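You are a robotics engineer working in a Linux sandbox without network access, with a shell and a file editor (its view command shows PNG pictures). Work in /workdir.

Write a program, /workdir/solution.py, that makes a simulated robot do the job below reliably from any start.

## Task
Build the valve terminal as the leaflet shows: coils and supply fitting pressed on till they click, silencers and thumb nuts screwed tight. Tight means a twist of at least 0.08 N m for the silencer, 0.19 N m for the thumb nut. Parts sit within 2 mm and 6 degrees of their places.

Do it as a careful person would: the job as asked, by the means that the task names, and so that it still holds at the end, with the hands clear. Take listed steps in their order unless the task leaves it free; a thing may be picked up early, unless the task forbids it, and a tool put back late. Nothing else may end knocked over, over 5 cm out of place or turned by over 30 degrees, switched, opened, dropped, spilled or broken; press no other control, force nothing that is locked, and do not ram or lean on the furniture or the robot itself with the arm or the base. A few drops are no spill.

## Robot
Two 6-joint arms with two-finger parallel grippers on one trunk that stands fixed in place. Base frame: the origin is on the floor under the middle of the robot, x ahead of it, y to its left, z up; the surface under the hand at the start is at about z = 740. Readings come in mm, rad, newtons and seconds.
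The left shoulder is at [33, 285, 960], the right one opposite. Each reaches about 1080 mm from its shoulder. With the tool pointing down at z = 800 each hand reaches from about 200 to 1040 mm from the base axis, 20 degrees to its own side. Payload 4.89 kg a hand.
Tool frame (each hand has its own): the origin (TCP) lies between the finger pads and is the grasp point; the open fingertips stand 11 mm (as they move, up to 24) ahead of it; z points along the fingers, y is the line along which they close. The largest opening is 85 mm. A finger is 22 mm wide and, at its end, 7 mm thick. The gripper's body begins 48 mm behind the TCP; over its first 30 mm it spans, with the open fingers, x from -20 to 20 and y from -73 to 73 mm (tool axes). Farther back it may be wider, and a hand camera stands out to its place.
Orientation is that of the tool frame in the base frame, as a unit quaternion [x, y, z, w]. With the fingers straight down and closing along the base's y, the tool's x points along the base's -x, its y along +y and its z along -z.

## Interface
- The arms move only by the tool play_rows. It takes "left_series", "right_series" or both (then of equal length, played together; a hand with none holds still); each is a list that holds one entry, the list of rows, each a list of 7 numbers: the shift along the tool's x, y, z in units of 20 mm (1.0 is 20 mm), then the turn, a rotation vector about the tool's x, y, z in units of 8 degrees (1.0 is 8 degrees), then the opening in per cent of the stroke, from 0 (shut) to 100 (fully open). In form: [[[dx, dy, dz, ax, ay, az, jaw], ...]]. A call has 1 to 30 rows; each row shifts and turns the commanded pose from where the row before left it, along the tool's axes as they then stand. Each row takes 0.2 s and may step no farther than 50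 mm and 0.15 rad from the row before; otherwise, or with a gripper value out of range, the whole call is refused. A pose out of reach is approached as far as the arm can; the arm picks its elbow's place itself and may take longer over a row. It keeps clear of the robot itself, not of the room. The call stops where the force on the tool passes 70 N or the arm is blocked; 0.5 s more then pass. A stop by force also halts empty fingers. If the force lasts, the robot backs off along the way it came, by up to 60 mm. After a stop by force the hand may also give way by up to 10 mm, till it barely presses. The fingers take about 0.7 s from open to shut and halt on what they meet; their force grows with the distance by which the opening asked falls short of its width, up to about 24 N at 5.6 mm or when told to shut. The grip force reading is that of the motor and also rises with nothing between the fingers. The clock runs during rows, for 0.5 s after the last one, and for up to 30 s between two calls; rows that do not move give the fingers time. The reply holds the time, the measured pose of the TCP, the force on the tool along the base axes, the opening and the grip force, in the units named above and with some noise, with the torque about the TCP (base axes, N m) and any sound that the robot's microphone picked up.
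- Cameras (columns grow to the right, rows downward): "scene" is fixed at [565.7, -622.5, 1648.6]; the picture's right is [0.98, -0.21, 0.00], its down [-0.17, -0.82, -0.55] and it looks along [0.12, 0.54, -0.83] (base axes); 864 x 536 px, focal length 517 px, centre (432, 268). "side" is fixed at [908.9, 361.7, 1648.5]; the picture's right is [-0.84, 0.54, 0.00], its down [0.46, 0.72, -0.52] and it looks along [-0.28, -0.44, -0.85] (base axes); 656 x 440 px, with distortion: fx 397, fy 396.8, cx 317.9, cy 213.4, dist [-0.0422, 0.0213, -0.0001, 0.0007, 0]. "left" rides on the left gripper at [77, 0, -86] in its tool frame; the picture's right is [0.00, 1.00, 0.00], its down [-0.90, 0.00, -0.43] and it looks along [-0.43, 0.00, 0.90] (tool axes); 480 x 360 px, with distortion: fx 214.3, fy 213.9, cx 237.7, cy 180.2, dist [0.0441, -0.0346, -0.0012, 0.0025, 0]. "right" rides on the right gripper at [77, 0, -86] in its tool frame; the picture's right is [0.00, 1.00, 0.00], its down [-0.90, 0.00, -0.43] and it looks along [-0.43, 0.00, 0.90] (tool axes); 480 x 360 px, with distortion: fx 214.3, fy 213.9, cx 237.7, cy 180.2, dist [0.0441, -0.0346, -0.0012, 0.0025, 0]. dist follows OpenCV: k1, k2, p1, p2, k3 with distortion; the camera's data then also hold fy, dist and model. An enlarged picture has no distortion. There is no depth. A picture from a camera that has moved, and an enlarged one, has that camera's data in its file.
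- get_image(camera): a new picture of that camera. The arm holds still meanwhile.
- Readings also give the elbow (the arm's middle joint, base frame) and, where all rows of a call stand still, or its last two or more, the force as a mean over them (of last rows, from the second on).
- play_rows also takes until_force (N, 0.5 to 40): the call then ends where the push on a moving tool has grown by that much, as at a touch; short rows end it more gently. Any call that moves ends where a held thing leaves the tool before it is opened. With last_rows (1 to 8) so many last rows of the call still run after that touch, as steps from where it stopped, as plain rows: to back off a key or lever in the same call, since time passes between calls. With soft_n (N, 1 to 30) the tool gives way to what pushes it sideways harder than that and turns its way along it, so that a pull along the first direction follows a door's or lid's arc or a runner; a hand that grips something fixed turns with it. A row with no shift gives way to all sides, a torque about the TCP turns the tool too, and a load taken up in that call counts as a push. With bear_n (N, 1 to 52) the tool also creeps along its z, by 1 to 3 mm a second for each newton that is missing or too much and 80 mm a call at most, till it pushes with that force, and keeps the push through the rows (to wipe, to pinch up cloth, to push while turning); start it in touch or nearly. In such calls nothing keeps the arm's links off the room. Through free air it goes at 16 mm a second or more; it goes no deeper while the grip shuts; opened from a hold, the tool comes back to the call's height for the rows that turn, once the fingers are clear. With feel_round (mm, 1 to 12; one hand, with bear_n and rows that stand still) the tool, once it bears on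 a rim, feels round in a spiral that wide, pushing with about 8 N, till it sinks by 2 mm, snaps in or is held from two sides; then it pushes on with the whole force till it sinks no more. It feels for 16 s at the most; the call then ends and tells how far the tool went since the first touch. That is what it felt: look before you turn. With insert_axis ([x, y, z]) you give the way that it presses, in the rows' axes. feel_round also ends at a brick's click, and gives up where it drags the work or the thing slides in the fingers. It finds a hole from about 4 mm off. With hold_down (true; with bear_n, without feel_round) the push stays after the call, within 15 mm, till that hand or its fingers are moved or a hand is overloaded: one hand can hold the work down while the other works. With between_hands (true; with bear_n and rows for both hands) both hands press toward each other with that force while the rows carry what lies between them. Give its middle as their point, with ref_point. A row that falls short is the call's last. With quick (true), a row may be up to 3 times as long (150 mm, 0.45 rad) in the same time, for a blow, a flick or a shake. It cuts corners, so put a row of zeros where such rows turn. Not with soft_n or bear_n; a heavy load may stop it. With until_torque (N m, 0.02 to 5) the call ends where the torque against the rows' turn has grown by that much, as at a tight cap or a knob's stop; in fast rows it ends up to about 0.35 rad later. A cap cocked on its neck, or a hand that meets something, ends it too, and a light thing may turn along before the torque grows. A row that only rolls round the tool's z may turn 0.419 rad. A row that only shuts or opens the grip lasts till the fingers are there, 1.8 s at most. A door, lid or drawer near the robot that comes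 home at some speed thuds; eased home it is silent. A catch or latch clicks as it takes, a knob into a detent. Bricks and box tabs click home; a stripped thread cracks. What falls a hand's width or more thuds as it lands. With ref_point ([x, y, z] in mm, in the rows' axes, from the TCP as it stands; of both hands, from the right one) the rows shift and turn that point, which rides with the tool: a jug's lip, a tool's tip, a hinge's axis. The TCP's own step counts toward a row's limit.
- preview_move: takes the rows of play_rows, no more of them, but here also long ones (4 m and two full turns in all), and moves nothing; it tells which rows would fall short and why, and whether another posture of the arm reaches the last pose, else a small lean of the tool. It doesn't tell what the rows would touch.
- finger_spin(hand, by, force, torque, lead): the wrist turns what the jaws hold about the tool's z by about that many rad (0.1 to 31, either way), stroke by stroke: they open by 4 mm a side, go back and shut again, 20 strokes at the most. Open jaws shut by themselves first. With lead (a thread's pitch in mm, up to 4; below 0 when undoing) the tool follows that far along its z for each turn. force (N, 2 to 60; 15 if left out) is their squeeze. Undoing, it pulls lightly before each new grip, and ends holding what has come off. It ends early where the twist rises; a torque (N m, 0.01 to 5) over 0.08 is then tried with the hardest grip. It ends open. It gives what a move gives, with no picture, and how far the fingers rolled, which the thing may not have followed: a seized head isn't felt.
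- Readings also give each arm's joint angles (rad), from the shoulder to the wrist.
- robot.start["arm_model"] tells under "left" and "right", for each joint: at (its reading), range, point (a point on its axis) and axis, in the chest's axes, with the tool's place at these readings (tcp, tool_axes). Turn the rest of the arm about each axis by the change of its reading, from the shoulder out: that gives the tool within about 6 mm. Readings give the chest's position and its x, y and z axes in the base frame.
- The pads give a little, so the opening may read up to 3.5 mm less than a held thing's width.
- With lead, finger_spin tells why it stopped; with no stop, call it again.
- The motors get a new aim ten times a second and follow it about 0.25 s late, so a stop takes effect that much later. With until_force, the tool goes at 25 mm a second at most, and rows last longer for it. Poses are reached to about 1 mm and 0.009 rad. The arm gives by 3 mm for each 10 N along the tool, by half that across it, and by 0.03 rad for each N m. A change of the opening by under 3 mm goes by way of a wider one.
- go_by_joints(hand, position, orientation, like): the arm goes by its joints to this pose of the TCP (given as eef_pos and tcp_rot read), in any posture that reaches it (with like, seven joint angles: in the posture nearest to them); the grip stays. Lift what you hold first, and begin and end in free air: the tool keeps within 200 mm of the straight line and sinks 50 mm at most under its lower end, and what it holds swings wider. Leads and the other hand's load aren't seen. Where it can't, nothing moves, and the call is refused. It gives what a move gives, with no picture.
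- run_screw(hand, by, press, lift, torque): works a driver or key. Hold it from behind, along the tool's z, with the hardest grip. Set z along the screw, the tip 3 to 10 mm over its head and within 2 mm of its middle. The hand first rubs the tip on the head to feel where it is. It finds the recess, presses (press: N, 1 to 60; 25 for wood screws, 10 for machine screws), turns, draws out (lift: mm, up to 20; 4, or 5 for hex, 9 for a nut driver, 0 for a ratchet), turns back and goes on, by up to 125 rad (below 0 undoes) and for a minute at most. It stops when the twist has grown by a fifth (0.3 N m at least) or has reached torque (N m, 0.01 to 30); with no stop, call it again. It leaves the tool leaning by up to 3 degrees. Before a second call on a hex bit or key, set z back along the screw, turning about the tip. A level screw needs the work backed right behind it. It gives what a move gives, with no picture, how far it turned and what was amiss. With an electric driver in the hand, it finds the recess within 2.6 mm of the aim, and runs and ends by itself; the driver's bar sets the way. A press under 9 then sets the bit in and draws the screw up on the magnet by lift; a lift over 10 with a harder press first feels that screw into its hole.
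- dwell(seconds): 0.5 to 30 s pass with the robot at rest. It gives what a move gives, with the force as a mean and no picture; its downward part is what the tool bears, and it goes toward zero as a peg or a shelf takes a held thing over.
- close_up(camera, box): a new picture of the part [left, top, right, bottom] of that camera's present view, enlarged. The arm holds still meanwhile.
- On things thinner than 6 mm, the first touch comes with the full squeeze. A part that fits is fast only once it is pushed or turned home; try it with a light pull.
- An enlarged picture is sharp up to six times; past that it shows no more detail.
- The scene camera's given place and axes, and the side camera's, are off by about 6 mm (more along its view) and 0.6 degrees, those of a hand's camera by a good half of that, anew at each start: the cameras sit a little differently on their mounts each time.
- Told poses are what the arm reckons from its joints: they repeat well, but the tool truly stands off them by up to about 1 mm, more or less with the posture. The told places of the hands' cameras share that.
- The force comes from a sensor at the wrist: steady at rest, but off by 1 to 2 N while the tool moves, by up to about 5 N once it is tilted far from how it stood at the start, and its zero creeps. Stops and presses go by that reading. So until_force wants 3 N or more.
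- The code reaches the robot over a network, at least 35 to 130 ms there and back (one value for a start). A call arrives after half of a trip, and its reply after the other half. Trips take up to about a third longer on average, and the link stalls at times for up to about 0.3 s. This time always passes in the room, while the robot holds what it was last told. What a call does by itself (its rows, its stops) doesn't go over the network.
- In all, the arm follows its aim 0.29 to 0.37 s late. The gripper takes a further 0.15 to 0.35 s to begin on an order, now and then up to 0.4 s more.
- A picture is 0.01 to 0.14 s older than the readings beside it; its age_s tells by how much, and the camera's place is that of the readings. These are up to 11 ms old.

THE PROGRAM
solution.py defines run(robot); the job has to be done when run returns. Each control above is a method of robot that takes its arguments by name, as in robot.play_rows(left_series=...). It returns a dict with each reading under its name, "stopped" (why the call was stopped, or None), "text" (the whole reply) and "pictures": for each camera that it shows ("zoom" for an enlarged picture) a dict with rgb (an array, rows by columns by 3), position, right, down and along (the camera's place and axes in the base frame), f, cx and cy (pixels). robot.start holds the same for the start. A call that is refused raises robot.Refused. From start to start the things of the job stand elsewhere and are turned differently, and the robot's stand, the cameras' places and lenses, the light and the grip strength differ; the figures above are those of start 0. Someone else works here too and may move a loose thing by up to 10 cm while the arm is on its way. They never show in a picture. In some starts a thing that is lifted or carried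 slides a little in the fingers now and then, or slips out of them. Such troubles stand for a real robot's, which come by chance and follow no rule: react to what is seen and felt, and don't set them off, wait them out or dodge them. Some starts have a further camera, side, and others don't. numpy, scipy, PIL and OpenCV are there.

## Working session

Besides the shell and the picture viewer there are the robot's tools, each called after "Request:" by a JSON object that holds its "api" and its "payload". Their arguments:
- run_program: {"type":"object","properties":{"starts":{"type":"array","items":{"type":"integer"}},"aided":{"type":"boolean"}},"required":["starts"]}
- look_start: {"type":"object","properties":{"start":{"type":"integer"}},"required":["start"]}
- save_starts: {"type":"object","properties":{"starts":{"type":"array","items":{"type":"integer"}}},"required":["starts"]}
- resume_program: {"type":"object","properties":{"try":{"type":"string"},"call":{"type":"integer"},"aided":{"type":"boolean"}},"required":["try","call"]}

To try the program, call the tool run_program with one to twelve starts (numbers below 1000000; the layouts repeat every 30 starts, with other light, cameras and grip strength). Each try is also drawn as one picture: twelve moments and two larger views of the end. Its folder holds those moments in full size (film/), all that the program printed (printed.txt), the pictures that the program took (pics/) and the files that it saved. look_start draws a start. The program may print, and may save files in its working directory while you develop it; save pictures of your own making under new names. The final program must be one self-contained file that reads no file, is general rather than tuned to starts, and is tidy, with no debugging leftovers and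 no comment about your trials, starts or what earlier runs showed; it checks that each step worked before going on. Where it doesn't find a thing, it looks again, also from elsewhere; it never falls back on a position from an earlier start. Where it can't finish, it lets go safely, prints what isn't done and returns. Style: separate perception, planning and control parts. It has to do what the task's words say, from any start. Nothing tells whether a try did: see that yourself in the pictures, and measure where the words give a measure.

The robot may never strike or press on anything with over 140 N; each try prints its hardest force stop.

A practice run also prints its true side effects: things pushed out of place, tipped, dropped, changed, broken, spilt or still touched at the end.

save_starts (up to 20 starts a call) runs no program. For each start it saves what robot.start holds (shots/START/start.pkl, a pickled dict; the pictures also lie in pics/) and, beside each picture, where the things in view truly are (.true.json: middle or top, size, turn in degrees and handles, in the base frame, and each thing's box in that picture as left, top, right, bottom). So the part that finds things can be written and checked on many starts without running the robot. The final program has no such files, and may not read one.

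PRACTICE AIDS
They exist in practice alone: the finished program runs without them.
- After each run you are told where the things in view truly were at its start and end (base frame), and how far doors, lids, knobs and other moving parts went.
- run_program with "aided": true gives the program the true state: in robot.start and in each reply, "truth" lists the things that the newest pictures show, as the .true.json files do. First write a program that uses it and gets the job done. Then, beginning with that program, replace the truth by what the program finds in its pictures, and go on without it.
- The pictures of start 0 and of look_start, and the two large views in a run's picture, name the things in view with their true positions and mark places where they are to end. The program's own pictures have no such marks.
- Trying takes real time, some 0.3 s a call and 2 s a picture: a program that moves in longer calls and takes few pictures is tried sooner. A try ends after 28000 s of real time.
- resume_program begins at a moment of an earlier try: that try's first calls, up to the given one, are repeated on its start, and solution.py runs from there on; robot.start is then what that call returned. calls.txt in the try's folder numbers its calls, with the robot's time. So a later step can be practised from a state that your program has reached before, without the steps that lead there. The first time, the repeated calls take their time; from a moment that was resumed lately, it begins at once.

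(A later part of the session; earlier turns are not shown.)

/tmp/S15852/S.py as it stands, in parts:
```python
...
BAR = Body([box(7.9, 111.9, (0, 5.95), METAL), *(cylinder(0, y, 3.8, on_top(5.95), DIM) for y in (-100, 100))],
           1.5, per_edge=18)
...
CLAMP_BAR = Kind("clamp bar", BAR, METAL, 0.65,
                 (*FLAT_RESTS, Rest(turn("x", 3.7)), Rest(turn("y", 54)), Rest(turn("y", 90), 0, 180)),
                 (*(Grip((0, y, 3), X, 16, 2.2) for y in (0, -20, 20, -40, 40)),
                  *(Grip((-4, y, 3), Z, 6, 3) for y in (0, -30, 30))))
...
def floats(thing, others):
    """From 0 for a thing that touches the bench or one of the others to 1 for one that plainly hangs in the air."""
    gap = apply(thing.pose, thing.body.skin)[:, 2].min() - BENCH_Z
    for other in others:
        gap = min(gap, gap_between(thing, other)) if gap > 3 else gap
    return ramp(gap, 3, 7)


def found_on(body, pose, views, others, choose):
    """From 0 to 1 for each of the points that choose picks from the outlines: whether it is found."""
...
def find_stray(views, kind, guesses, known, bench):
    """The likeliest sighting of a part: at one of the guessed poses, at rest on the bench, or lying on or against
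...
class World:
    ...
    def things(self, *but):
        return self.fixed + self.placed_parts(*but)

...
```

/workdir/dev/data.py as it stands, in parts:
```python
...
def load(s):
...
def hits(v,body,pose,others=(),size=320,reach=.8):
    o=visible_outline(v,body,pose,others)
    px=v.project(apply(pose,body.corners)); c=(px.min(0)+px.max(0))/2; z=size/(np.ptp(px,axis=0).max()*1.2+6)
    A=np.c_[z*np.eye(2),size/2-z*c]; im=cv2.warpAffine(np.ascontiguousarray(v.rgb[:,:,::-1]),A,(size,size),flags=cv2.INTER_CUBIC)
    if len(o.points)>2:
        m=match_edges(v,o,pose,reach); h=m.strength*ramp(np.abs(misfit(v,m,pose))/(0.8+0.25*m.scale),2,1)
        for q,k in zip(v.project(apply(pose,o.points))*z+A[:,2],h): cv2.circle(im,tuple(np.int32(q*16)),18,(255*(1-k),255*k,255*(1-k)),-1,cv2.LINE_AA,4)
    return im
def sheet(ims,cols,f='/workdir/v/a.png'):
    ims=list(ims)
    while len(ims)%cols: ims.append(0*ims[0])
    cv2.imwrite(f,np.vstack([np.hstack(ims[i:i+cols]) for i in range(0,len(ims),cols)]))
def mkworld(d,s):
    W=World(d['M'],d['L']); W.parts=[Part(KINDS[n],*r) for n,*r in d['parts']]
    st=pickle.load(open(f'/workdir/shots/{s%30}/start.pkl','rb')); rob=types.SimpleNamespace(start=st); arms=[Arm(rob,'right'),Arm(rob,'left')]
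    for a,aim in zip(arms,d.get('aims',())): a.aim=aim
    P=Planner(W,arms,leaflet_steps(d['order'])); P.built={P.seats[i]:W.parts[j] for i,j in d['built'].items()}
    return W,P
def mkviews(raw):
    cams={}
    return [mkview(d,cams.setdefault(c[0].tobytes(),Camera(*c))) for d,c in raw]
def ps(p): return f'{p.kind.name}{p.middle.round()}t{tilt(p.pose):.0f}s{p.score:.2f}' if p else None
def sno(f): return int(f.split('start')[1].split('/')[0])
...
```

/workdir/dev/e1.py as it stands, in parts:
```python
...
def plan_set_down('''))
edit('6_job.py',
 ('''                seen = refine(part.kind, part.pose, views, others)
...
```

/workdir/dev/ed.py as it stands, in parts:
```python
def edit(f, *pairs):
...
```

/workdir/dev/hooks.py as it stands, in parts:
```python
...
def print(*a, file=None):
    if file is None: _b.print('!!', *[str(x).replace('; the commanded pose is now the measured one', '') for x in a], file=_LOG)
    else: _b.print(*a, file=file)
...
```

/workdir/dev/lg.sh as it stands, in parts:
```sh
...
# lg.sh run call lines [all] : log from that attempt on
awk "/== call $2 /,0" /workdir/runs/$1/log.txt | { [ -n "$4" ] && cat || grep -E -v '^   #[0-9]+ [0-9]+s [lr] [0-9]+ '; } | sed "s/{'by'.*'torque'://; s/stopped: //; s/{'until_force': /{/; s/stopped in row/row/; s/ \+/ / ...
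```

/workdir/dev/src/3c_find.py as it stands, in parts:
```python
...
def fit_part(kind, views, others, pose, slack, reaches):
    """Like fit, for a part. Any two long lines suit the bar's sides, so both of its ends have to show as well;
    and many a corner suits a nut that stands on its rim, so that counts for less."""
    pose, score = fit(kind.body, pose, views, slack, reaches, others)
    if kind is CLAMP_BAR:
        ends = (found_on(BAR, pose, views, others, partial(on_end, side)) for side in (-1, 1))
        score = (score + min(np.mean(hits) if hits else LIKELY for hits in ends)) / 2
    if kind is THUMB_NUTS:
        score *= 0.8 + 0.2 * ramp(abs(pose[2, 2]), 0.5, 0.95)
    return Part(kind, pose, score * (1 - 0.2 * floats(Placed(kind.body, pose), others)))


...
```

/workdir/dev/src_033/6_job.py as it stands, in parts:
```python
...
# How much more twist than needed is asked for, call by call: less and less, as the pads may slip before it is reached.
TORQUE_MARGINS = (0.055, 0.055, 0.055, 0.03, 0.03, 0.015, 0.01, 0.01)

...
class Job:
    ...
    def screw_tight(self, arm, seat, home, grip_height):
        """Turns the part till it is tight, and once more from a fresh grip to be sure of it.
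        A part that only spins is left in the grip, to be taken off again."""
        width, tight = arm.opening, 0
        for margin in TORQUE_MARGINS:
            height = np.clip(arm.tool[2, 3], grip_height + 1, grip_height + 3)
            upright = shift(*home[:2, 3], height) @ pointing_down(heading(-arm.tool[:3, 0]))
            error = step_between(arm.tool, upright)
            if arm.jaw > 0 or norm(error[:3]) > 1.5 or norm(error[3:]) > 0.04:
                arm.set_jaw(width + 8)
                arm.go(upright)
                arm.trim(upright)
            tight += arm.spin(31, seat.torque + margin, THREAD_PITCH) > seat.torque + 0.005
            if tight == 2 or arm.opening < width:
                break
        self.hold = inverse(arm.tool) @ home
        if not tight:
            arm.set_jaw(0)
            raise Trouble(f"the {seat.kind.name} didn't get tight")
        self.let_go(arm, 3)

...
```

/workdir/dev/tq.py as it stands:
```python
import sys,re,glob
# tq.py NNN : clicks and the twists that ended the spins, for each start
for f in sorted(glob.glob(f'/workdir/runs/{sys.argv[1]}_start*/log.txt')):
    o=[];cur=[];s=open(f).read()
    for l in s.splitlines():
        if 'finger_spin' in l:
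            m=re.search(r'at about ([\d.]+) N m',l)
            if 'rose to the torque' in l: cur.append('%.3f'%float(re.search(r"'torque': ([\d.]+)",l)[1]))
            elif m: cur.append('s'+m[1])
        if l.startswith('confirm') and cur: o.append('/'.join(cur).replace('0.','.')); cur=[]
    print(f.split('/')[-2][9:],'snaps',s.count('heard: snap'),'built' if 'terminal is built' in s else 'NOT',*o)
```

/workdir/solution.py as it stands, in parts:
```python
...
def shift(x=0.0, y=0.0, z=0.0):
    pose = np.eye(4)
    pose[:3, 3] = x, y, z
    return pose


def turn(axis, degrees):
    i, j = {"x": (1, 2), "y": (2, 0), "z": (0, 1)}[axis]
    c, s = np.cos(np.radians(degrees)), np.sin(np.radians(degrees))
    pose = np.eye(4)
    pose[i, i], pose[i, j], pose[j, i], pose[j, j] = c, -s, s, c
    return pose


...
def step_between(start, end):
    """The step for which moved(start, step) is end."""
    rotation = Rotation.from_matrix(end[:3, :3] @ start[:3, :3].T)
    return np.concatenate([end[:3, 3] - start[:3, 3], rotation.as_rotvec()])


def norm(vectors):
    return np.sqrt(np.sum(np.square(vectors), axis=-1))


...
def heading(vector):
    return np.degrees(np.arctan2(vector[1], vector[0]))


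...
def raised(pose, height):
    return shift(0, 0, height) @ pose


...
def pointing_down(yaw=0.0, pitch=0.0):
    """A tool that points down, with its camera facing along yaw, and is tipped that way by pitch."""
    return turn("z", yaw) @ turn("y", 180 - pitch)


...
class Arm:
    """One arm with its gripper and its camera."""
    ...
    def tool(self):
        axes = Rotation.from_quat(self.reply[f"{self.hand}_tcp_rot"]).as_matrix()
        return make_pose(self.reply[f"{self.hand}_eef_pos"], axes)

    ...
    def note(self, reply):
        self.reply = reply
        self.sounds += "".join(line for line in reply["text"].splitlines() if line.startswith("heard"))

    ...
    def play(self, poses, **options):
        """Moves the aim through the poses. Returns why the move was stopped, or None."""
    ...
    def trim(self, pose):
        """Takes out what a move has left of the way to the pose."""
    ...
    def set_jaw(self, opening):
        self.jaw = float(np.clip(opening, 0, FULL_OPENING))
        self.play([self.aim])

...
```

```bash
cd /workdir/dev; export OMP_NUM_THREADS=1 OPENBLAS_NUM_THREADS=1
cat > t.py <<'EOF'
from data import *
ims=[]
for a in sys.argv[1:]:
    r,d=a.split(':'); raw,st,st2=pickle.load(open(f'/workdir/runs/{r}/d{int(d):03d}_views.pkl','rb')); V=mkviews(raw); W,P=mkworld(st,sno(r))
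    bar=[p for p in W.parts if p.kind is CLAMP_BAR][0]; bar.known=False
    p=find_stray(V,CLAMP_BAR,[bar.pose],W.things(),W.bench); print(ps(p),[(len(h),np.mean(h+[0]).round(2)) for h in (found_on(BAR,p.pose,V,W.things(),partial(on_end,s)) for s in(-1,1))],floats(p.placed,W.things()))
    ims+=[hits(v,BAR,p.pose,W.things(),size=400) for v in V]
sheet(ims,3)
EOF
timeout 500 python t.py 034_start228:67 033_start198:99; sed -n '/^def match_edges/,/^def visible_outline/p' src/3a_fit.py; sed -n '/^def likeness/,/^class/p' src/3a_fit.py | head -50
```

```text
clamp bar[573. 257. 759.]t64s0.68 [(4, np.float64(0.41)), (0, np.float64(0.0))] 0.0
clamp bar[499.  -9. 746.]t89s0.63 [(37, np.float64(0.53)), (12, np.float64(0.7))] 0.0
def match_edges(view, outline, pose, reach):
    """Looks up to reach mm to both sides of each outline point for the edge that belongs to it."""
    points = apply(pose, outline.points)
    pixels = view.project(points)
    along = np.cross(outline.sideways @ pose[:3, :3].T, unit(points - view.eye))
    tangents = unit(view.project(points + 0.1 * along) - pixels)
    normals = tangents[:, ::-1] * (-1, 1)
    scale = view.f / norm(points.mean(0) - view.eye)
    span = max(2.5, reach * scale)
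    offsets = np.arange(-int(span) - 3, int(span) + 4)
    across = pixels[:, None] + normals[:, None] * offsets[:, None]
    profile = np.mean([cv2.remap(view.colours, np.float32(across + t * tangents[:, None]), None, cv2.INTER_LINEAR,
                                 borderMode=cv2.BORDER_REPLICATE)
                       for t in np.array([-1, 0, 1]) * min(2.0, 0.5 * scale)], axis=0)
    contrast = norm(profile[:, 2:] - profile[:, :-2]) / np.sqrt(3)
    before, here, after = contrast[:, :-2], contrast[:, 1:-1], contrast[:, 2:]
    likes, rows = likeness(profile), np.arange(len(points))
    suits = agreement(lambda paints, side: likes[paints, rows, 2 + 2 * side:len(offsets) - 2 + 2 * side],
                      outline.behind, outline.ahead)
    strength = edge_strength(here) * suits * ((here >= before) & (here > after))
    best = np.argmax(strength * here ** 0.3 * np.exp(-(offsets[2:-2] / span) ** 2), axis=1)
    a, b, c = before[rows, best], here[rows, best], after[rows, best]
    found = offsets[2:-2][best] + np.clip((a - c) / np.minimum(2 * (a - 2 * b + c), -1e-6), -0.5, 0.5)
    faint = (outline.behind == outline.ahead) | (np.minimum(outline.behind, outline.ahead) == SHADED)
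    weight = np.where(faint, 0.1, 1)
    return Matches(outline.points, normals, pixels + normals * found[:, None], strength[rows, best], weight, scale)


def visible_outline(view, body, pose, others=()):
def likeness(colours):
    """How well each colour, given relative to the bench's grey, suits each paint (first axis)."""
    r, g, b = np.moveaxis(colours, -1, 0)
    light = (r + g + b) / 3
    scale = light + 0.15
    green = ramp((g - np.maximum(r, b)) / scale, 0.04, 0.13)
    blue = ramp((b - r) / scale, 0.22, 0.42) * ramp((b - g) / scale, 0.03, 0.12)
    red = ramp((r - g) / scale, 0.2, 0.4) * ramp((g - b) / (np.abs(r - b) + 0.02), 0.42, 0.25)
    gold = ramp((g - b) / scale, 0.2, 0.36) * ramp((r - g) / scale, 0.0, 0.08)
    warm = (r - b) / scale
    cream = (ramp(warm, 0.02, 0.06) * ramp(warm, 0.42, 0.3) * ramp((g - b) / scale, 0.015, 0.045) *
             ramp(light, 0.15, 0.3))
    plain = ramp((np.maximum(np.maximum(r, g), b) - np.minimum(np.minimum(r, g), b)) / scale, 0.45, 0.25)
    metal, white = plain * ramp(light, 0.2, 0.45), plain * ramp(light, 0.45, 0.7)
    black, dim, shaded = plain * ramp(light, 0.68, 0.48), ramp(light, 1.5, 0.6), plain * ramp(light, 0.1, 0.25)
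    return np.stack([metal, white, black, dim, green, blue, red, gold, cream, shaded, np.ones_like(r)])


def agreement(like, behind, ahead):
    """How well an edge's sides suit their paints; like(paints, side) is the likeness on side -1 or 1."""
    result = 1.0
    for own, other, side in ((behind, ahead, -1), (ahead, behind, 1)):
        marked = ((own == BACKGROUND) & ~np.isin(other, (METAL, WHITE, DIM, SHADED)))[:, None]
        value = like(np.where(marked[:, 0], other, own), side)
        result = result * np.where(marked, 1 - 0.7 * value, 0.1 + 0.9 * value)
    return result


def first_hits(eye, rays, things, shrink=0.0):
    """For each ray from the eye: the distance to the first of the things, and its paint there."""
    depth, paint = np.full(len(rays), np.inf), np.full(len(rays), BACKGROUND)
    for body, pose in things:
        toward = apply(pose, body.middle) - eye
        near = toward @ toward - (rays @ toward) ** 2 < body.radius ** 2
        if near.any():
            hit, hit_paint, _ = body.cast(apply(inverse(pose), eye), rays[near] @ pose[:3, :3], shrink)
            paint[near] = np.where(hit < depth[near], hit_paint, paint[near])
            depth[near] = np.minimum(hit, depth[near])
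    return depth, paint


class View:
```

View /workdir/v/a.png

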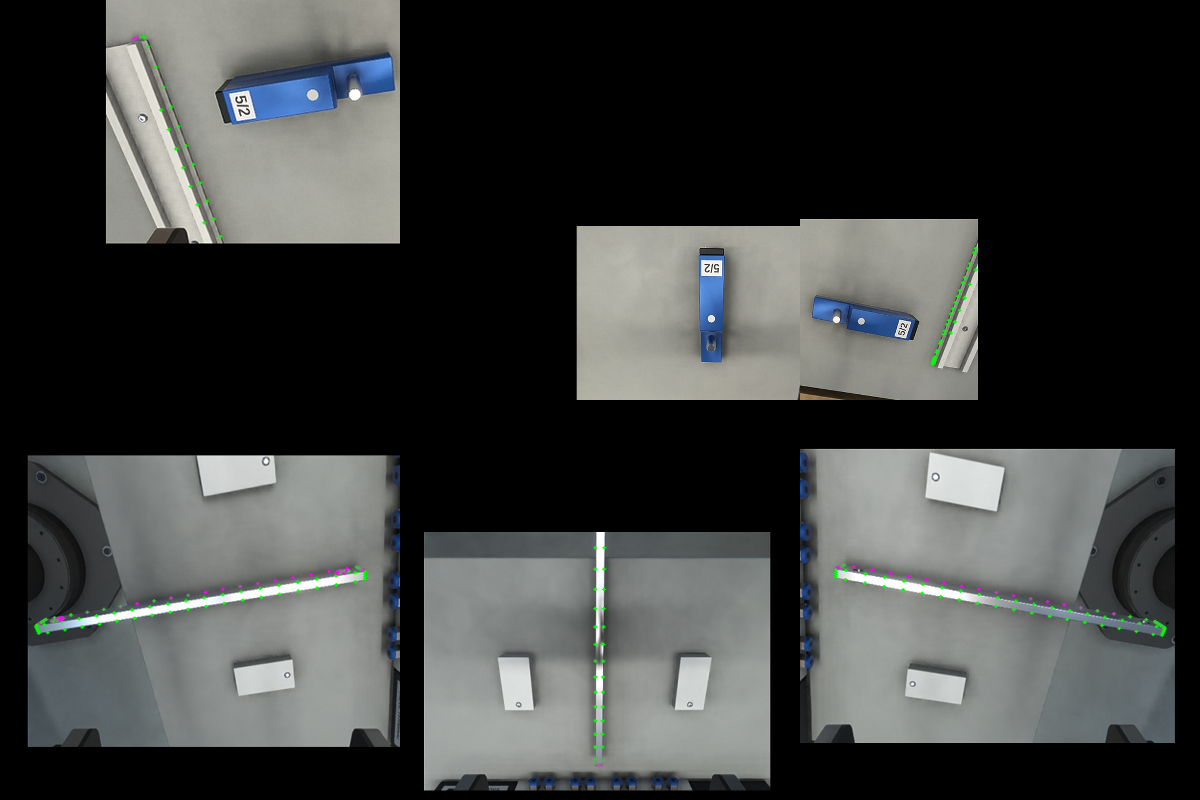

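```bash
cd /workdir/dev; sed -i 's/np.mean(hits) if hits else LIKELY for hits in ends/np.mean(hits) if hits else POSSIBLE for hits in ends/' src/3c_find.py; grep -n "else POSSIBLE" src/3c_find.py; grep "finger_spin" ../runs/034_start212/log.txt | cut -c1-190 | sed "s/{'by'.*'torque'://; s/the twist at the wrist rose/rose/" | tail -32; sed -n '/def spin/,/^$/p' src/5_control.py
```

```text
231:        score = (score + min(np.mean(hits) if hits else POSSIBLE for hits in ends)) / 2
   #92 245s l finger_spin  0.135, 'lead': 1.0} [750.5 232.  810.7] F [-0.1  0.   0.3] Tz 0.0 w 24.3 fingers rolled: 16.057 / strokes: 6
   #95 267s l finger_spin  0.135, 'lead': 1.0} [749.8 231.9 811.7] F [ 0.2 -0.2  0.1] Tz 0.0 w 24.3 fingers rolled: 0.017 / strokes: 2 / stopped: the twist a
   #98 281s l finger_spin  0.135, 'lead': 1.0} [749.9 231.9 811.7] F [ 0.   0.2 -0.1] Tz 0.0 w 24.3 fingers rolled: 0.017 / strokes: 2 / stopped: the twist a
   #118 378s l finger_spin  0.135, 'lead': 1.0} [749.6 -41.9 811.2] F [ 0.4 -0.1  0. ] Tz 0.0 w 24.3 fingers rolled: 15.882 / strokes: 6
   #123 404s l finger_spin  0.135, 'lead': 1.0} [749.4 -42.4 812.2] F [0.  0.3 0. ] Tz -0.01 w 24.3 fingers rolled: 0.506 / strokes: 2 / stopped: the twist a
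   #126 418s l finger_spin  0.135, 'lead': 1.0} [750.1 -41.7 812.5] F [-0.2  0.5 -0.1] Tz -0.01 w 24.3 fingers rolled: 0.017 / strokes: 2 / stopped: the twis
   #404 998s l finger_spin  0.245, 'lead': 1.0} [720.  195.2 834.3] F [ 0.   0.2 -0.3] Tz -0.01 w 38.1 fingers rolled: 15.882 / strokes: 6
   #407 1062s l finger_spin  0.245, 'lead': 1.0} [719.8 194.9 832.2] F [ 0.4 -0.2  0.2] Tz 0.0 w 38.1 fingers rolled: 15.708 / strokes: 6
   #410 1130s l finger_spin  0.245, 'lead': 1.0} [720.1 195.  832.7] F [ 0.  -0.4  0.3] Tz -0.02 w 37.5 fingers rolled: 8.308 / strokes: 7
   #413 1167s l finger_spin  0.22, 'lead': 1.0} [720.  195.2 834.6] F [ 0.1  0.  -0.2] Tz -0.02 w 38.1 fingers rolled: 1.012 / strokes: 4 / stopped: the twis
   #417 1233s l finger_spin  0.22, 'lead': 1.0} [719.7 194.8 833.6] F [ 0.1  0.  -0.1] Tz 0.0 w 38.1 fingers rolled: 15.01 / strokes: 6
   #422 1305s l finger_spin  0.20500000000000002, 'lead': 1.0} [720.1 194.9 834.7] F [ 0.5  0.2 -0.2] Tz -0.02 w 38.1 fingers rolled: 10.42 / strokes: 6
   #425 1323s l finger_spin  0.2, 'lead': 1.0} [720.2 194.9 834.7] F [ 0.5  0.2 -0.5] Tz -0.01 w 38.1 fingers rolled: 0.262 / strokes: 2 / stopped: the twist
   #450 1434s l finger_spin  0.245, 'lead': 1.0} [720.7  -4.9 834.5] F [0.2 0.3 0.6] Tz 0.01 w 37.5 fingers rolled: 15.882 / strokes: 6
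   #453 1500s l finger_spin  0.245, 'lead': 1.0} [720.   -5.  831.6] F [ 0.9 -0.3 -0.4] Tz 0.0 w 37.5 fingers rolled: 15.708 / strokes: 6
   #458 1570s l finger_spin  0.245, 'lead': 1.0} [720.8  -6.5 834.4] F [0.1 0.  0.1] Tz 0.02 w 37.5 fingers rolled: 9.111 / strokes: 6
   #461 1642s l finger_spin  0.22, 'lead': 1.0} [719.9  -5.6 834. ] F [ 0.5 -0.2  0.1] Tz 0.01 w 38.1 fingers rolled: 6.021 / strokes: 8 / stopped: the twist
   #467 1710s l finger_spin  0.22, 'lead': 1.0} [720.7  -4.9 833.4] F [-0.1 -0.1 -0.3] Tz 0.01 w 38.1 fingers rolled: 16.581 / strokes: 6
   #471 1778s l finger_spin  0.20500000000000002, 'lead': 1.0} [720.1  -5.  833.8] F [ 0.1  0.5 -0.3] Tz 0.01 w 38.1 fingers rolled: 7.47 / strokes: 7
   #476 1797s l finger_spin  0.2, 'lead': 1.0} [720.2  -4.8 835. ] F [-0.2 -0.1 -0.6] Tz 0.01 w 38.1 fingers rolled: 0.401 / strokes: 2 / stopped: the twist 
    def spin(self, angle, torque, pitch):
        """Screws in what is between the fingers. Returns the twist that stopped it, or 0."""
        self.note(self.robot.finger_spin(hand=self.hand, by=angle, force=20, torque=torque, lead=pitch))
        self.aim, self.jaw = self.tool, self.opening
        reason = self.reply["stopped"] or ""
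        slipped = re.search(r"at about (\d+\.?\d*) N m", reason)
        return torque if "rose to the torque" in reason else float(slipped[1]) if slipped else 0.0
```

```bash
cd /workdir/dev; cat log.py | head -40; grep -h "finger_spin" ../runs/0[23]*/log.txt | grep -o "stopped: .*\|/ the twist.*" | sed 's/[0-9.]\+/#/g' | sort | uniq -c; sed -n 405,420p ../runs/034_start212/calls.txt | cut -c1-250; for r in 022 023 024 026 029; do python tq.py $r; done | grep -v ".245/.220 .245/.220"
```

```text
# ---- dev logging ----
import pickle, time as _time, traceback
np.set_printoptions(precision=2, suppress=True, linewidth=200)
_LOG = open('log.txt', 'w', buffering=1)
def log(*a): print(*[round(float(x), 2) if isinstance(x, (float, np.floating)) else x for x in a], file=_LOG)
def sb(a, b): return step_between(a, b) * [1, 1, 1, 57.3, 57.3, 57.3]
class Spy:
    def __init__(s, r): s.r, s.start, s.Refused, s.n, s.t0 = r, r.start, r.Refused, 0, _time.time()
    def __getattr__(s, name):
        def call(**k):
            try: rep = getattr(s.r, name)(**k)
            except Exception as e: log('REFUSED', name, e); raise
            s.n += 1; s.last = {**s.last, **rep}
            h = k.get('hand') or k.get('camera') or ('left' if 'left_series' in k else 'right')
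            if name not in ('close_up', 'get_image'):
                opts = {a: b for a, b in k.items() if 'series' not in a and a != 'hand'}
                extra = [l for l in rep['text'].split('\n') if l.strip() and not l.startswith(('left_', 'right_', 'time', 'chest', 'left joints', 'right joints'))]
                extra = [l.replace('the force on the tool changed by as much as was asked', 'FORCE').replace("; the commanded pose now lies on the row's line, as far along as the tool got", '').replace(' (left hand)', '').replace(' (right hand)', '') for l in extra]
                rows = k.get(h + '_series', [[]])[0]
                log(f"   #{s.n} {rep['time']:.0f}s {h[0]} {name if name != 'play_rows' else len(rows)}", opts or '', np.array(rep[h + '_eef_pos']), 'F', np.array(rep[h + '_wrist_force']), 'Tz', rep[h + '_torque'][2], 'w', rep[h + '_gripper_width'], ' / '.join(extra)[:260])
            return rep
        return call
_N = [0]
def snap(tag, v, things, others=()):
    im = cv2.resize(np.ascontiguousarray(v.rgb[:, :, ::-1]), None, fx=1.5, fy=1.5, interpolation=cv2.INTER_CUBIC)
    for body, pose in things:
        o = visible_outline(v, body, pose, [t for t in others if t.body is not body or not np.allclose(t.pose, pose, atol=5)])
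        if len(o.points) > 2:
            m = match_edges(v, o, pose, .8); h = m.strength * ramp(np.abs(misfit(v, m, pose)) / (0.8 + 0.25 * m.scale), 2, 1)
            for q, k in zip((v.project(apply(pose, o.points)) + .5) * 1.5 - .5, h): cv2.circle(im, tuple(np.int32(q * 16)), 18, (255 * (1 - k), 255 * k, 255 * (1 - k)), -1, cv2.LINE_AA, 4)
    _N[0] += 1; cv2.imwrite(f'd{_N[0]:03d}_{tag}.jpg', im)
      1 stopped: the force on the tool passed its limit at # N (the readings are from after the stop); the commanded pose is now the measured one / fingers rolled: # / strokes: #
      2 stopped: the grip shut on nothing
    748 stopped: the twist at the wrist rose to the torque asked for
405 999.2 s play_rows
406 1000.3 s play_rows
407 1062.3 s finger_spin
408 1063.8 s play_rows
409 1064.9 s play_rows
410 1129.6 s finger_spin
411 1131.0 s play_rows
412 1132.1 s play_rows
413 1166.6 s finger_spin
414 1168.1 s play_rows
415 1169.2 s play_rows
416 1170.4 s play_rows
417 1233.2 s finger_spin
418 1235.2 s play_rows
419 1236.3 s play_rows
420 1237.5 s play_rows
79 snaps 1 NOT
85 snaps 5 built .135/.135 .135/.135 .245/.245 .245/.220
168 snaps 0 NOT
189 snaps 5 NOT .135/.135 .135/.135 .245/.220
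```

```bash
cd /workdir/dev; cat src/5_control.py; grep -A28 "#404 " ../runs/034_start212/log.txt | cut -c1-120 | sed "s/{'by'.*'torque'://"
```

```text
# ======================================================================
# CONTROL
# ======================================================================

class Trouble(Exception):
    """A step didn't work as planned."""


class Lost(Exception):
    """The job can't be finished."""


class Arm:
    """One arm with its gripper and its camera."""

    def __init__(self, robot, hand):
        self.robot, self.hand, self.reply = robot, hand, robot.start
        self.kinematics, self.camera = Kinematics(robot.start, hand), Camera()
        self.lens = robot.start["pictures"][hand]
        self.aim, self.jaw, self.sounds = self.tool, FULL_OPENING, ""
        self.side = np.sign(self.kinematics.base[1])
        self.home = shift(450, 520 * self.side, 1050) @ pointing_down()

    @property
    def tool(self):
        axes = Rotation.from_quat(self.reply[f"{self.hand}_tcp_rot"]).as_matrix()
        return make_pose(self.reply[f"{self.hand}_eef_pos"], axes)

    @property
    def opening(self):
        return self.reply[f"{self.hand}_gripper_width"]

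    @property
    def holding(self):
        return self.jaw == 0 and self.opening > 2.5

    @property
    def held_back(self):
        return "force" in (self.reply["stopped"] or "")

    @property
    def clicked(self):
        return "snap" in self.sounds or "click" in self.sounds

    def note(self, reply):
        self.reply = reply
        self.sounds += "".join(line for line in reply["text"].splitlines() if line.startswith("heard"))

    def rows(self, poses):
        """The rows that take the aim through these poses."""
        rows, at = [], self.aim
        for pose in poses:
            step = step_between(at, pose)
            count = int(max(norm(step[:3]) / 48, norm(step[3:]) / 0.145)) + 1
            for _ in range(count):
                local = step.reshape(2, 3) @ at[:3, :3] / count
                rows.append([*(local[0] / 20).tolist(), *(np.degrees(local[1]) / 8).tolist(),
                             float(100 * self.jaw / FULL_OPENING)])
                at = moved(at, step / count)
        return rows

    def play(self, poses, **options):
        """Moves the aim through the poses. Returns why the move was stopped, or None."""
        rows = self.rows(poses)
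        for first in range(0, len(rows), 30):
            self.note(self.robot.play_rows(**{f"{self.hand}_series": [rows[first:first + 30]]}, **options))
            if self.reply["stopped"]:
                self.aim = self.tool
                return self.reply["stopped"]
        self.aim = poses[-1]
        return None

    def follow(self, poses, **options):
        """Moves through free air and comes to rest."""
        stopped = self.play([*poses, poses[-1]], **options)
        self.aim = self.tool
        error = step_between(self.tool, poses[-1])
        if stopped or norm(error[:3]) > 8 or norm(error[3:]) > 0.06:
            raise Trouble(f"the {self.hand} hand didn't get to its place ({stopped or 'it fell short'})")

    def go(self, pose, stride=40.0, **options):
        self.follow([self.kinematics.pulled_in(p) for p in self.kinematics.line(self.aim, pose, stride)], **options)

    def trim(self, pose):
        """Takes out what a move has left of the way to the pose."""
        for _ in range(3):
            error = step_between(self.tool, pose)
            if np.abs(error[:3]).max() < 0.6 and np.abs(error[3:]).max() < 0.006:
                break
            self.aim = self.tool
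            self.play([pose, pose])
        self.aim = self.tool

    def lift(self, height, **options):
        steps = [step for step in (4, 12, 25, 45, 70, 100) if step < height - 5] + [height]
        self.follow([self.kinematics.pulled_in(raised(self.aim, step)) for step in steps], **options)

    def lower(self, depth, force, stride=1.5):
        """Goes straight down by that much, or till the push has grown by that force. Tells whether it has."""
        steps = np.linspace(0, depth, int(abs(depth) / stride) + 2)[1:]
        return bool(self.play([raised(self.aim, -step) for step in steps], until_force=force))

    def twist(self, pivot, degrees, force):
        """Turns clockwise about the vertical through the pivot, as far as the wrist goes, while bearing down."""
        poses = (shift(*pivot) @ turn("z", -angle) @ shift(*-pivot) @ self.aim for angle in range(0, degrees, 8))
        self.play([self.aim, *itertools.takewhile(lambda pose: self.kinematics.spare(pose) > 0, poses)], bear_n=force)
        self.aim = self.tool

    def set_jaw(self, opening):
        self.jaw = float(np.clip(opening, 0, FULL_OPENING))
        self.play([self.aim])

    def spin(self, angle, torque, pitch):
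        """Screws in what is between the fingers. Returns the twist that stopped it, or 0."""
        self.note(self.robot.finger_spin(hand=self.hand, by=angle, force=20, torque=torque, lead=pitch))
        self.aim, self.jaw = self.tool, self.opening
        reason = self.reply["stopped"] or ""
        slipped = re.search(r"at about (\d+\.?\d*) N m", reason)
        return torque if "rose to the torque" in reason else float(slipped[1]) if slipped else 0.0

    def photograph(self, points, margin=0.0):
        """An enlarged picture of the points and so many mm around them."""
        local = apply(inverse(self.tool @ self.camera.mount), points)
        depth = np.maximum(local[:, 2:], 20)
        pixels = local[:, :2] / depth * self.lens["f"] + (self.lens["cx"], self.lens["cy"])
        size, border = np.array(self.lens["rgb"].shape[1::-1]), margin * self.lens["f"] / depth
        low, high = np.clip((pixels - border).min(0), 0, size), np.clip((pixels + border).max(0), 0, size)
        half = size * max(1 / 6, *((high - low) / size)) / 2
        middle = np.clip((low + high) / 2, half, size - half)
        corners = [int(round(value)) for value in (*(middle - half), *(middle + half))]
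        picture = self.robot.close_up(camera=self.hand, box=corners)["pictures"]["zoom"]
        return View(picture, self.tool, self.opening, self.camera)


   #404 998s l finger_spin  0.245, 'lead': 1.0} [720.  195.2 834.3] F [ 0.   0.2 -0.3] 
   #405 999s l 1  [720.  195.2 834.3] F [ 0.3  0.1 -0.1] Tz 0.0 w 32.7 
   #406 1000s l 2  [720.  195.3 834.3] F [ 0.4 -0.2 -0.5] Tz 0.0 w 32.7 
   #407 1062s l finger_spin  0.245, 'lead': 1.0} [719.8 194.9 832.2] F [ 0.4 -0.2  0.2]
   #408 1064s l 1  [719.9 194.9 832.2] F [ 0.2 -0.2  0. ] Tz -0.02 w 33.2 
   #409 1065s l 2  [719.9 195.  834.1] F [0.5 0.1 0. ] Tz -0.03 w 33.2 
   #410 1130s l finger_spin  0.245, 'lead': 1.0} [720.1 195.  832.7] F [ 0.  -0.4  0.3]
   #411 1131s l 1  [720.1 195.  832.7] F [ 0.1 -0.4 -0.2] Tz -0.02 w 32.7 
   #412 1132s l 2  [720.2 195.  834.9] F [ 0.1 -0.3 -0.2] Tz -0.01 w 32.7 
   #413 1167s l finger_spin  0.22, 'lead': 1.0} [720.  195.2 834.6] F [ 0.1  0.  -0.2] 
   #414 1168s l 1  [720.  195.2 834.6] F [-0.3 -0.3 -0.4] Tz -0.02 w 32.7 
   #415 1169s l 2  [720.  195.2 834.6] F [-0.1  0.   0.1] Tz -0.01 w 32.7 
   #416 1170s l 2  [720.6 194.6 834.7] F [-0.2  0.1 -0.3] Tz -0.01 w 32.7 
   #417 1233s l finger_spin  0.22, 'lead': 1.0} [719.7 194.8 833.6] F [ 0.1  0.  -0.1] 
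   #418 1235s l 1  [719.7 194.8 833.6] F [0.3 0.3 0. ] Tz 0.01 w 32.7 
   #419 1236s l 2  [719.7 194.8 833.6] F [ 0.3 -0.1  0. ] Tz 0.0 w 32.7 
   #420 1238s l 2  [720.9 195.1 834.9] F [0.1 0.4 0. ] Tz -0.01 w 32.7 
   #421 1239s l 2  [720.3 194.4 835.1] F [-0.3  0.3 -0.4] Tz -0.01 w 32.7 
   #422 1305s l finger_spin  0.20500000000000002, 'lead': 1.0} [720.1 194.9 834.7] F [ 
   #423 1307s l 1  [720.1 194.9 834.7] F [ 0.2  0.2 -0.3] Tz -0.02 w 33.2 
   #424 1308s l 2  [720.1 194.9 834.7] F [0.2 0.2 0. ] Tz -0.01 w 33.2 
   #425 1323s l finger_spin  0.2, 'lead': 1.0} [720.2 194.9 834.7] F [ 0.5  0.2 -0.5] T
   #426 1324s l 1  [720.2 194.9 834.7] F [ 0.5  0.  -0.3] Tz 0.0 w 40.8 
   #427 1326s l 5  [720.2 195.1 884.5] F [ 0.4 -0.1 -0.1] Tz -0.01 w 40.8 
base d84 [-0.4  0.2 -0.3 -0.1 -0.  -0.1] 0.7
confirm d85 thumb nut [ 0.2 -0.5  0.   0.  -0.  26.3] 0.75
== call 429 built 17 sim 1326s real 1461s cpu 76s
   #430 1338s l 12  [ 667.1 -120.   844.9] F [ 1.4  0.3 -0.1] Tz -0.07 w 44.8 
   #431 1340s l 8 {'until_force': 8} [ 668.  -120.5  821.4] F [1.5 0.5 0.1] Tz -0.07 w 44.8 
```

```bash
cd /workdir/dev; cat > exp3.py <<'EOF'

def run(robot):
    arm = Arm.__new__(Arm); arm.robot, arm.hand, arm.reply, arm.sounds = robot, 'left', robot.start, ''
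    arm.aim, arm.jaw = arm.tool, 33
    print(arm.tool[:3, 3], robot.start['left_joint angles'])
    base = shift(720.2, 195, 0); yaw = heading(-arm.tool[:3, 0])
    def state(tag): print(tag, arm.tool[:3, 3].round(1), 'w', arm.opening, 'G', arm.reply['left_grasp_force'], 'F', arm.reply['left_wrist_force'], 'T', arm.reply['left_torque'][2], (arm.reply['stopped'] or '')[:70])
    def back(z):
        arm.set_jaw(33); p = raised(base, z) @ pointing_down(yaw); arm.play([p, p]); arm.trim(p)
    for z in (834.7, 832, 837):
        back(z); arm.set_jaw(0); state(f'z{z} shut')
        for step in (2, 6):
            arm.play([arm.aim @ turn('z', step * i) for i in range(1, 9)], until_torque=0.3); state(f' turn{step}')
    for force, z in ((20, 834.7), (60, 834.7), (60, 832), (10, 834.7)):
        for tq in (0.2, 0.21, 0.22, 0.235, 0.25):
            back(z); arm.note(robot.finger_spin(hand='left', by=3, force=force, torque=tq, lead=1.0)); arm.aim = arm.tool
            print(force, z, tq, bool(arm.reply['stopped']), [l[:60] for l in arm.reply['text'].splitlines() if l.startswith(('fing', 'strok'))])
EOF
cd ..; cat dev/src/*.py dev/exp3.py > solution.py
```

```text
(no output)
```

Request:
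{"api": "resume_program", "payload": {"try": "034_start212", "call": 425}}

```text
start 212: the program ran to its end; ended at 1856 s after 76 calls; force stops 0; side effects: none; picture: runs/035_start212/film.png
truly, at the start (base frame, mm): seal plate middle [679.0, 427.0, 742.0], turned -55.0 degrees; blue valve middle [664.0, 261.0, 760.0], turned -14.0 degrees; seal plate middle [737.0, 320.0, 742.0], turned -61.0 degrees; red valve middle [563.0, 503.0, 760.0], turned -86.0 degrees; seal plate middle [579.0, 333.0, 753.0], turned -89.0 degrees; gold valve middle [774.0, 385.0, 760.0], turned -104.0 degrees; seal plate middle [559.0, 261.0, 742.0], turned -97.0 degrees; blue valve middle [765.0, 507.0, 760.0], turned -55.0 degrees; clamp bar middle [583.0, 95.0, 754.0], turned -90.0 degrees; solenoid coil middle [829.0, 121.0, 754.0], turned 14.0 degrees; solenoid coil middle [881.0, -232.0, 754.0], turned -27.0 degrees; solenoid coil middle [767.0, -160.0, 754.0], turned -15.0 degrees; solenoid coil middle [818.0, -57.0, 754.0], turned -31.0 degrees; silencer middle [649.0, 121.0, 761.0], turned 10.0 degrees; thumb nut middle [675.0, -125.0, 747.0], turned 66.0 degrees; silencer middle [544.0, -3.0, 761.0], turned -119.0 degrees
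truly, at the end (base frame, mm): seal plate middle [722.0, 114.0, 766.0], turned -90.0 degrees; blue valve middle [736.0, 38.0, 789.0], turned -90.0 degrees; seal plate middle [722.0, 76.0, 766.0], turned -90.0 degrees; red valve middle [736.0, 114.0, 789.0], turned -89.0 degrees; seal plate middle [722.0, 38.0, 766.0], turned -90.0 degrees; gold valve middle [737.0, 76.0, 789.0], turned -90.0 degrees; seal plate middle [722.0, 152.0, 766.0], turned -90.0 degrees; blue valve middle [736.0, 152.0, 789.0], turned -89.0 degrees; clamp bar middle [720.0, 94.0, 802.0], turned -90.0 degrees; solenoid coil middle [768.0, 153.0, 797.0], turned -89.0 degrees; solenoid coil middle [769.0, 76.0, 797.0], turned -90.0 degrees; solenoid coil middle [768.0, 38.0, 797.0], turned -90.0 degrees; solenoid coil middle [768.0, 115.0, 797.0], turned -89.0 degrees; silencer middle [750.0, 232.0, 785.0], turned 29.0 degrees; thumb nut middle [675.0, -125.0, 747.0], turned 66.0 degrees; silencer middle [750.0, -42.0, 785.0], turned -142.0 degrees
[719.8 195.  834.6] [0.136, 0.658, 0.0, 1.506, 2.161, 1.573, -1.164]
z834.7 shut [719.8 195.  834.7] w 24.8 G 21.1 F [1.5, 0.0, -0.3] T 0.0 
 turn2 [719.9 195.1 834.6] w 24.8 G 20.7 F [0.1, 0.3, 0.3] T 0.06 
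 turn6 [720.1 195.  834.5] w 24.3 G 20.8 F [0.3, 0.5, 0.0] T 0.1 
z832 shut [719.9 195.  832.5] w 24.8 G 20.6 F [-2.1, -0.6, 1.1] T 0.02 
 turn2 [719.9 195.  832.4] w 24.8 G 20.7 F [0.3, 0.4, 0.1] T 0.09 
 turn6 [720.  194.9 832.3] w 24.3 G 20.3 F [0.0, -0.2, -0.3] T 0.1 
z837 shut [720.  195.1 836.9] w 24.8 G 20.5 F [-0.1, -0.4, 0.1] T -0.01 
 turn2 [720.  195.3 836.8] w 24.8 G 20.6 F [0.2, 0.6, -0.6] T 0.1 
 turn6 [720.2 195.2 836.8] w 24.8 G 21.2 F [-0.1, 0.2, -0.2] T 0.06 
20 834.7 0.2 False ['fingers rolled: 3.002', 'strokes: 4']
20 834.7 0.21 True ['fingers rolled: 0.995', 'strokes: 2']
20 834.7 0.22 False ['fingers rolled: 3.002', 'strokes: 2']
20 834.7 0.235 False ['fingers rolled: 3.002', 'strokes: 2']
20 834.7 0.25 False ['fingers rolled: 3.002', 'strokes: 2']
60 834.7 0.2 True ['fingers rolled: 0.017', 'strokes: 2']
60 834.7 0.21 True ['fingers rolled: 1.728', 'strokes: 4']
60 834.7 0.22 False ['fingers rolled: 3.002', 'strokes: 2']
60 834.7 0.235 False ['fingers rolled: 3.002', 'strokes: 2']
60 834.7 0.25 False ['fingers rolled: 3.002', 'strokes: 2']
60 832 0.2 True ['fingers rolled: 0.017', 'strokes: 2']
60 832 0.21 False ['fingers rolled: 3.002', 'strokes: 3']
60 832 0.22 False ['fingers rolled: 3.002', 'strokes: 2']
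60 832 0.235 False ['fingers rolled: 3.002', 'strokes: 3']
60 832 0.25 False ['fingers rolled: 3.002', 'strokes: 2']
10 834.7 0.2 True ['fingers rolled: 0.017', 'strokes: 2']
10 834.7 0.21 True ['fingers rolled: 0.017', 'strokes: 2']
10 834.7 0.22 False ['fingers rolled: 3.002', 'strokes: 3']
10 834.7 0.235 False ['fingers rolled: 2.985', 'strokes: 2']
10 834.7 0.25 False ['fingers rolled: 3.002', 'strokes: 2']
```

```bash
cd /workdir/dev; python - <<'EOF'
s=open('exp3.py').read()
s=s[:s.index("    for z in (834.7")]+'''    for step in (1.5, 4, 8, 16, 24):
        out = []
        for tq in (0.17, 0.19, 0.21, 0.23, 0.25, 0.28):
            back(834); arm.set_jaw(0); arm.play([arm.aim] * 2); a = arm.tool
            n = min(30, int(72 / step))
            arm.note(robot.play_rows(left_series=[[[0, 0, 0, 0, 0, step / 8, 0]] * n], until_torque=tq)); arm.aim = arm.tool
            out.append(f"{tq}:{'Y' if arm.reply['stopped'] else '-'}{np.degrees(norm(step_between(a, arm.tool)[3:])):.0f}/{arm.reply['left_torque'][2]}")
        print(step, *out)
    print(arm.reply['text'][-300:])
'''
open('exp4.py','w').write(s)
EOF
cd ..; cat dev/src/*.py dev/exp4.py > solution.py
```

```text
(no output)
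```

Request:
{"api": "resume_program", "payload": {"try": "034_start212", "call": 425}}

```text
start 212: the program ran to its end; ended at 1605 s after 166 calls; force stops 0; side effects: wj nut is still touched; picture: runs/036_start212/film.png
truly, at the start (base frame, mm): seal plate middle [679.0, 427.0, 742.0], turned -55.0 degrees; blue valve middle [664.0, 261.0, 760.0], turned -14.0 degrees; seal plate middle [737.0, 320.0, 742.0], turned -61.0 degrees; red valve middle [563.0, 503.0, 760.0], turned -86.0 degrees; seal plate middle [579.0, 333.0, 753.0], turned -89.0 degrees; gold valve middle [774.0, 385.0, 760.0], turned -104.0 degrees; seal plate middle [559.0, 261.0, 742.0], turned -97.0 degrees; blue valve middle [765.0, 507.0, 760.0], turned -55.0 degrees; clamp bar middle [583.0, 95.0, 754.0], turned -90.0 degrees; solenoid coil middle [829.0, 121.0, 754.0], turned 14.0 degrees; solenoid coil middle [881.0, -232.0, 754.0], turned -27.0 degrees; solenoid coil middle [767.0, -160.0, 754.0], turned -15.0 degrees; solenoid coil middle [818.0, -57.0, 754.0], turned -31.0 degrees; silencer middle [649.0, 121.0, 761.0], turned 10.0 degrees; thumb nut middle [675.0, -125.0, 747.0], turned 66.0 degrees; silencer middle [544.0, -3.0, 761.0], turned -119.0 degrees
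truly, at the end (base frame, mm): seal plate middle [722.0, 114.0, 766.0], turned -90.0 degrees; blue valve middle [736.0, 38.0, 789.0], turned -90.0 degrees; seal plate middle [722.0, 76.0, 766.0], turned -90.0 degrees; red valve middle [736.0, 114.0, 789.0], turned -89.0 degrees; seal plate middle [722.0, 38.0, 766.0], turned -90.0 degrees; gold valve middle [737.0, 76.0, 789.0], turned -90.0 degrees; seal plate middle [722.0, 152.0, 766.0], turned -90.0 degrees; blue valve middle [736.0, 152.0, 789.0], turned -89.0 degrees; clamp bar middle [720.0, 94.0, 802.0], turned -90.0 degrees; solenoid coil middle [768.0, 153.0, 797.0], turned -89.0 degrees; solenoid coil middle [769.0, 76.0, 797.0], turned -90.0 degrees; solenoid coil middle [768.0, 38.0, 797.0], turned -90.0 degrees; solenoid coil middle [768.0, 115.0, 797.0], turned -89.0 degrees; silencer middle [750.0, 232.0, 785.0], turned 29.0 degrees; thumb nut middle [675.0, -125.0, 747.0], turned 66.0 degrees; silencer middle [750.0, -42.0, 785.0], turned -142.0 degrees
[719.8 195.  834.6] [0.136, 0.658, 0.0, 1.506, 2.161, 1.573, -1.164]
1.5 0.17:Y1/-0.09 0.19:Y1/-0.07 0.21:Y3/-0.07 0.23:-45/0.19 0.25:-45/0.16 0.28:-45/0.16
4 0.17:Y2/-0.08 0.19:Y3/-0.07 0.21:Y3/-0.07 0.23:-72/0.18 0.25:-72/0.16 0.28:-72/0.16
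8 0.17:Y3/-0.09 0.19:Y5/-0.08 0.21:Y51/-0.05 0.23:-72/0.13 0.25:-72/0.14 0.28:-72/0.15
16 0.17:Y4/-0.09 0.19:Y8/-0.1 0.21:Y6/-0.05 0.23:Y9/-0.09 0.25:-64/0.11 0.28:-64/0.11
24 0.17:Y7/-0.02 0.19:Y8/-0.08 0.21:-72/0.13 0.23:-72/0.15 0.25:-72/0.13 0.28:-72/0.11
th: 85.3
right_grasp_force: 0.2
right_joint angles: [-0.588, -0.25, 0.0, 2.021, 1.772, 1.576, -0.585]
right_elbow: [-23.1, -356.0, 1372.2]
left joints allow a turn about the tool's z of: [0.524, -5.411]
chest position: [0.2, 0.1, 960.0]
chest axes: [[1.0, 0.0, 0.0], [0.0, 1.0, 0.0], [0.0, 0.0, 1.0]]
```

```bash
cd /workdir/dev; cat > e.py <<'EOF'
from ed import edit
edit('6_job.py',
("0.015, 0.01, 0.01)","0.015, 0.01, 0.01, 0.005, 0.002)"),
("THREAD_PITCH) > seat.torque + 0.005","THREAD_PITCH) > seat.torque"))
EOF
python e.py; ./mk.sh
```

```text
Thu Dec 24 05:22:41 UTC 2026
```

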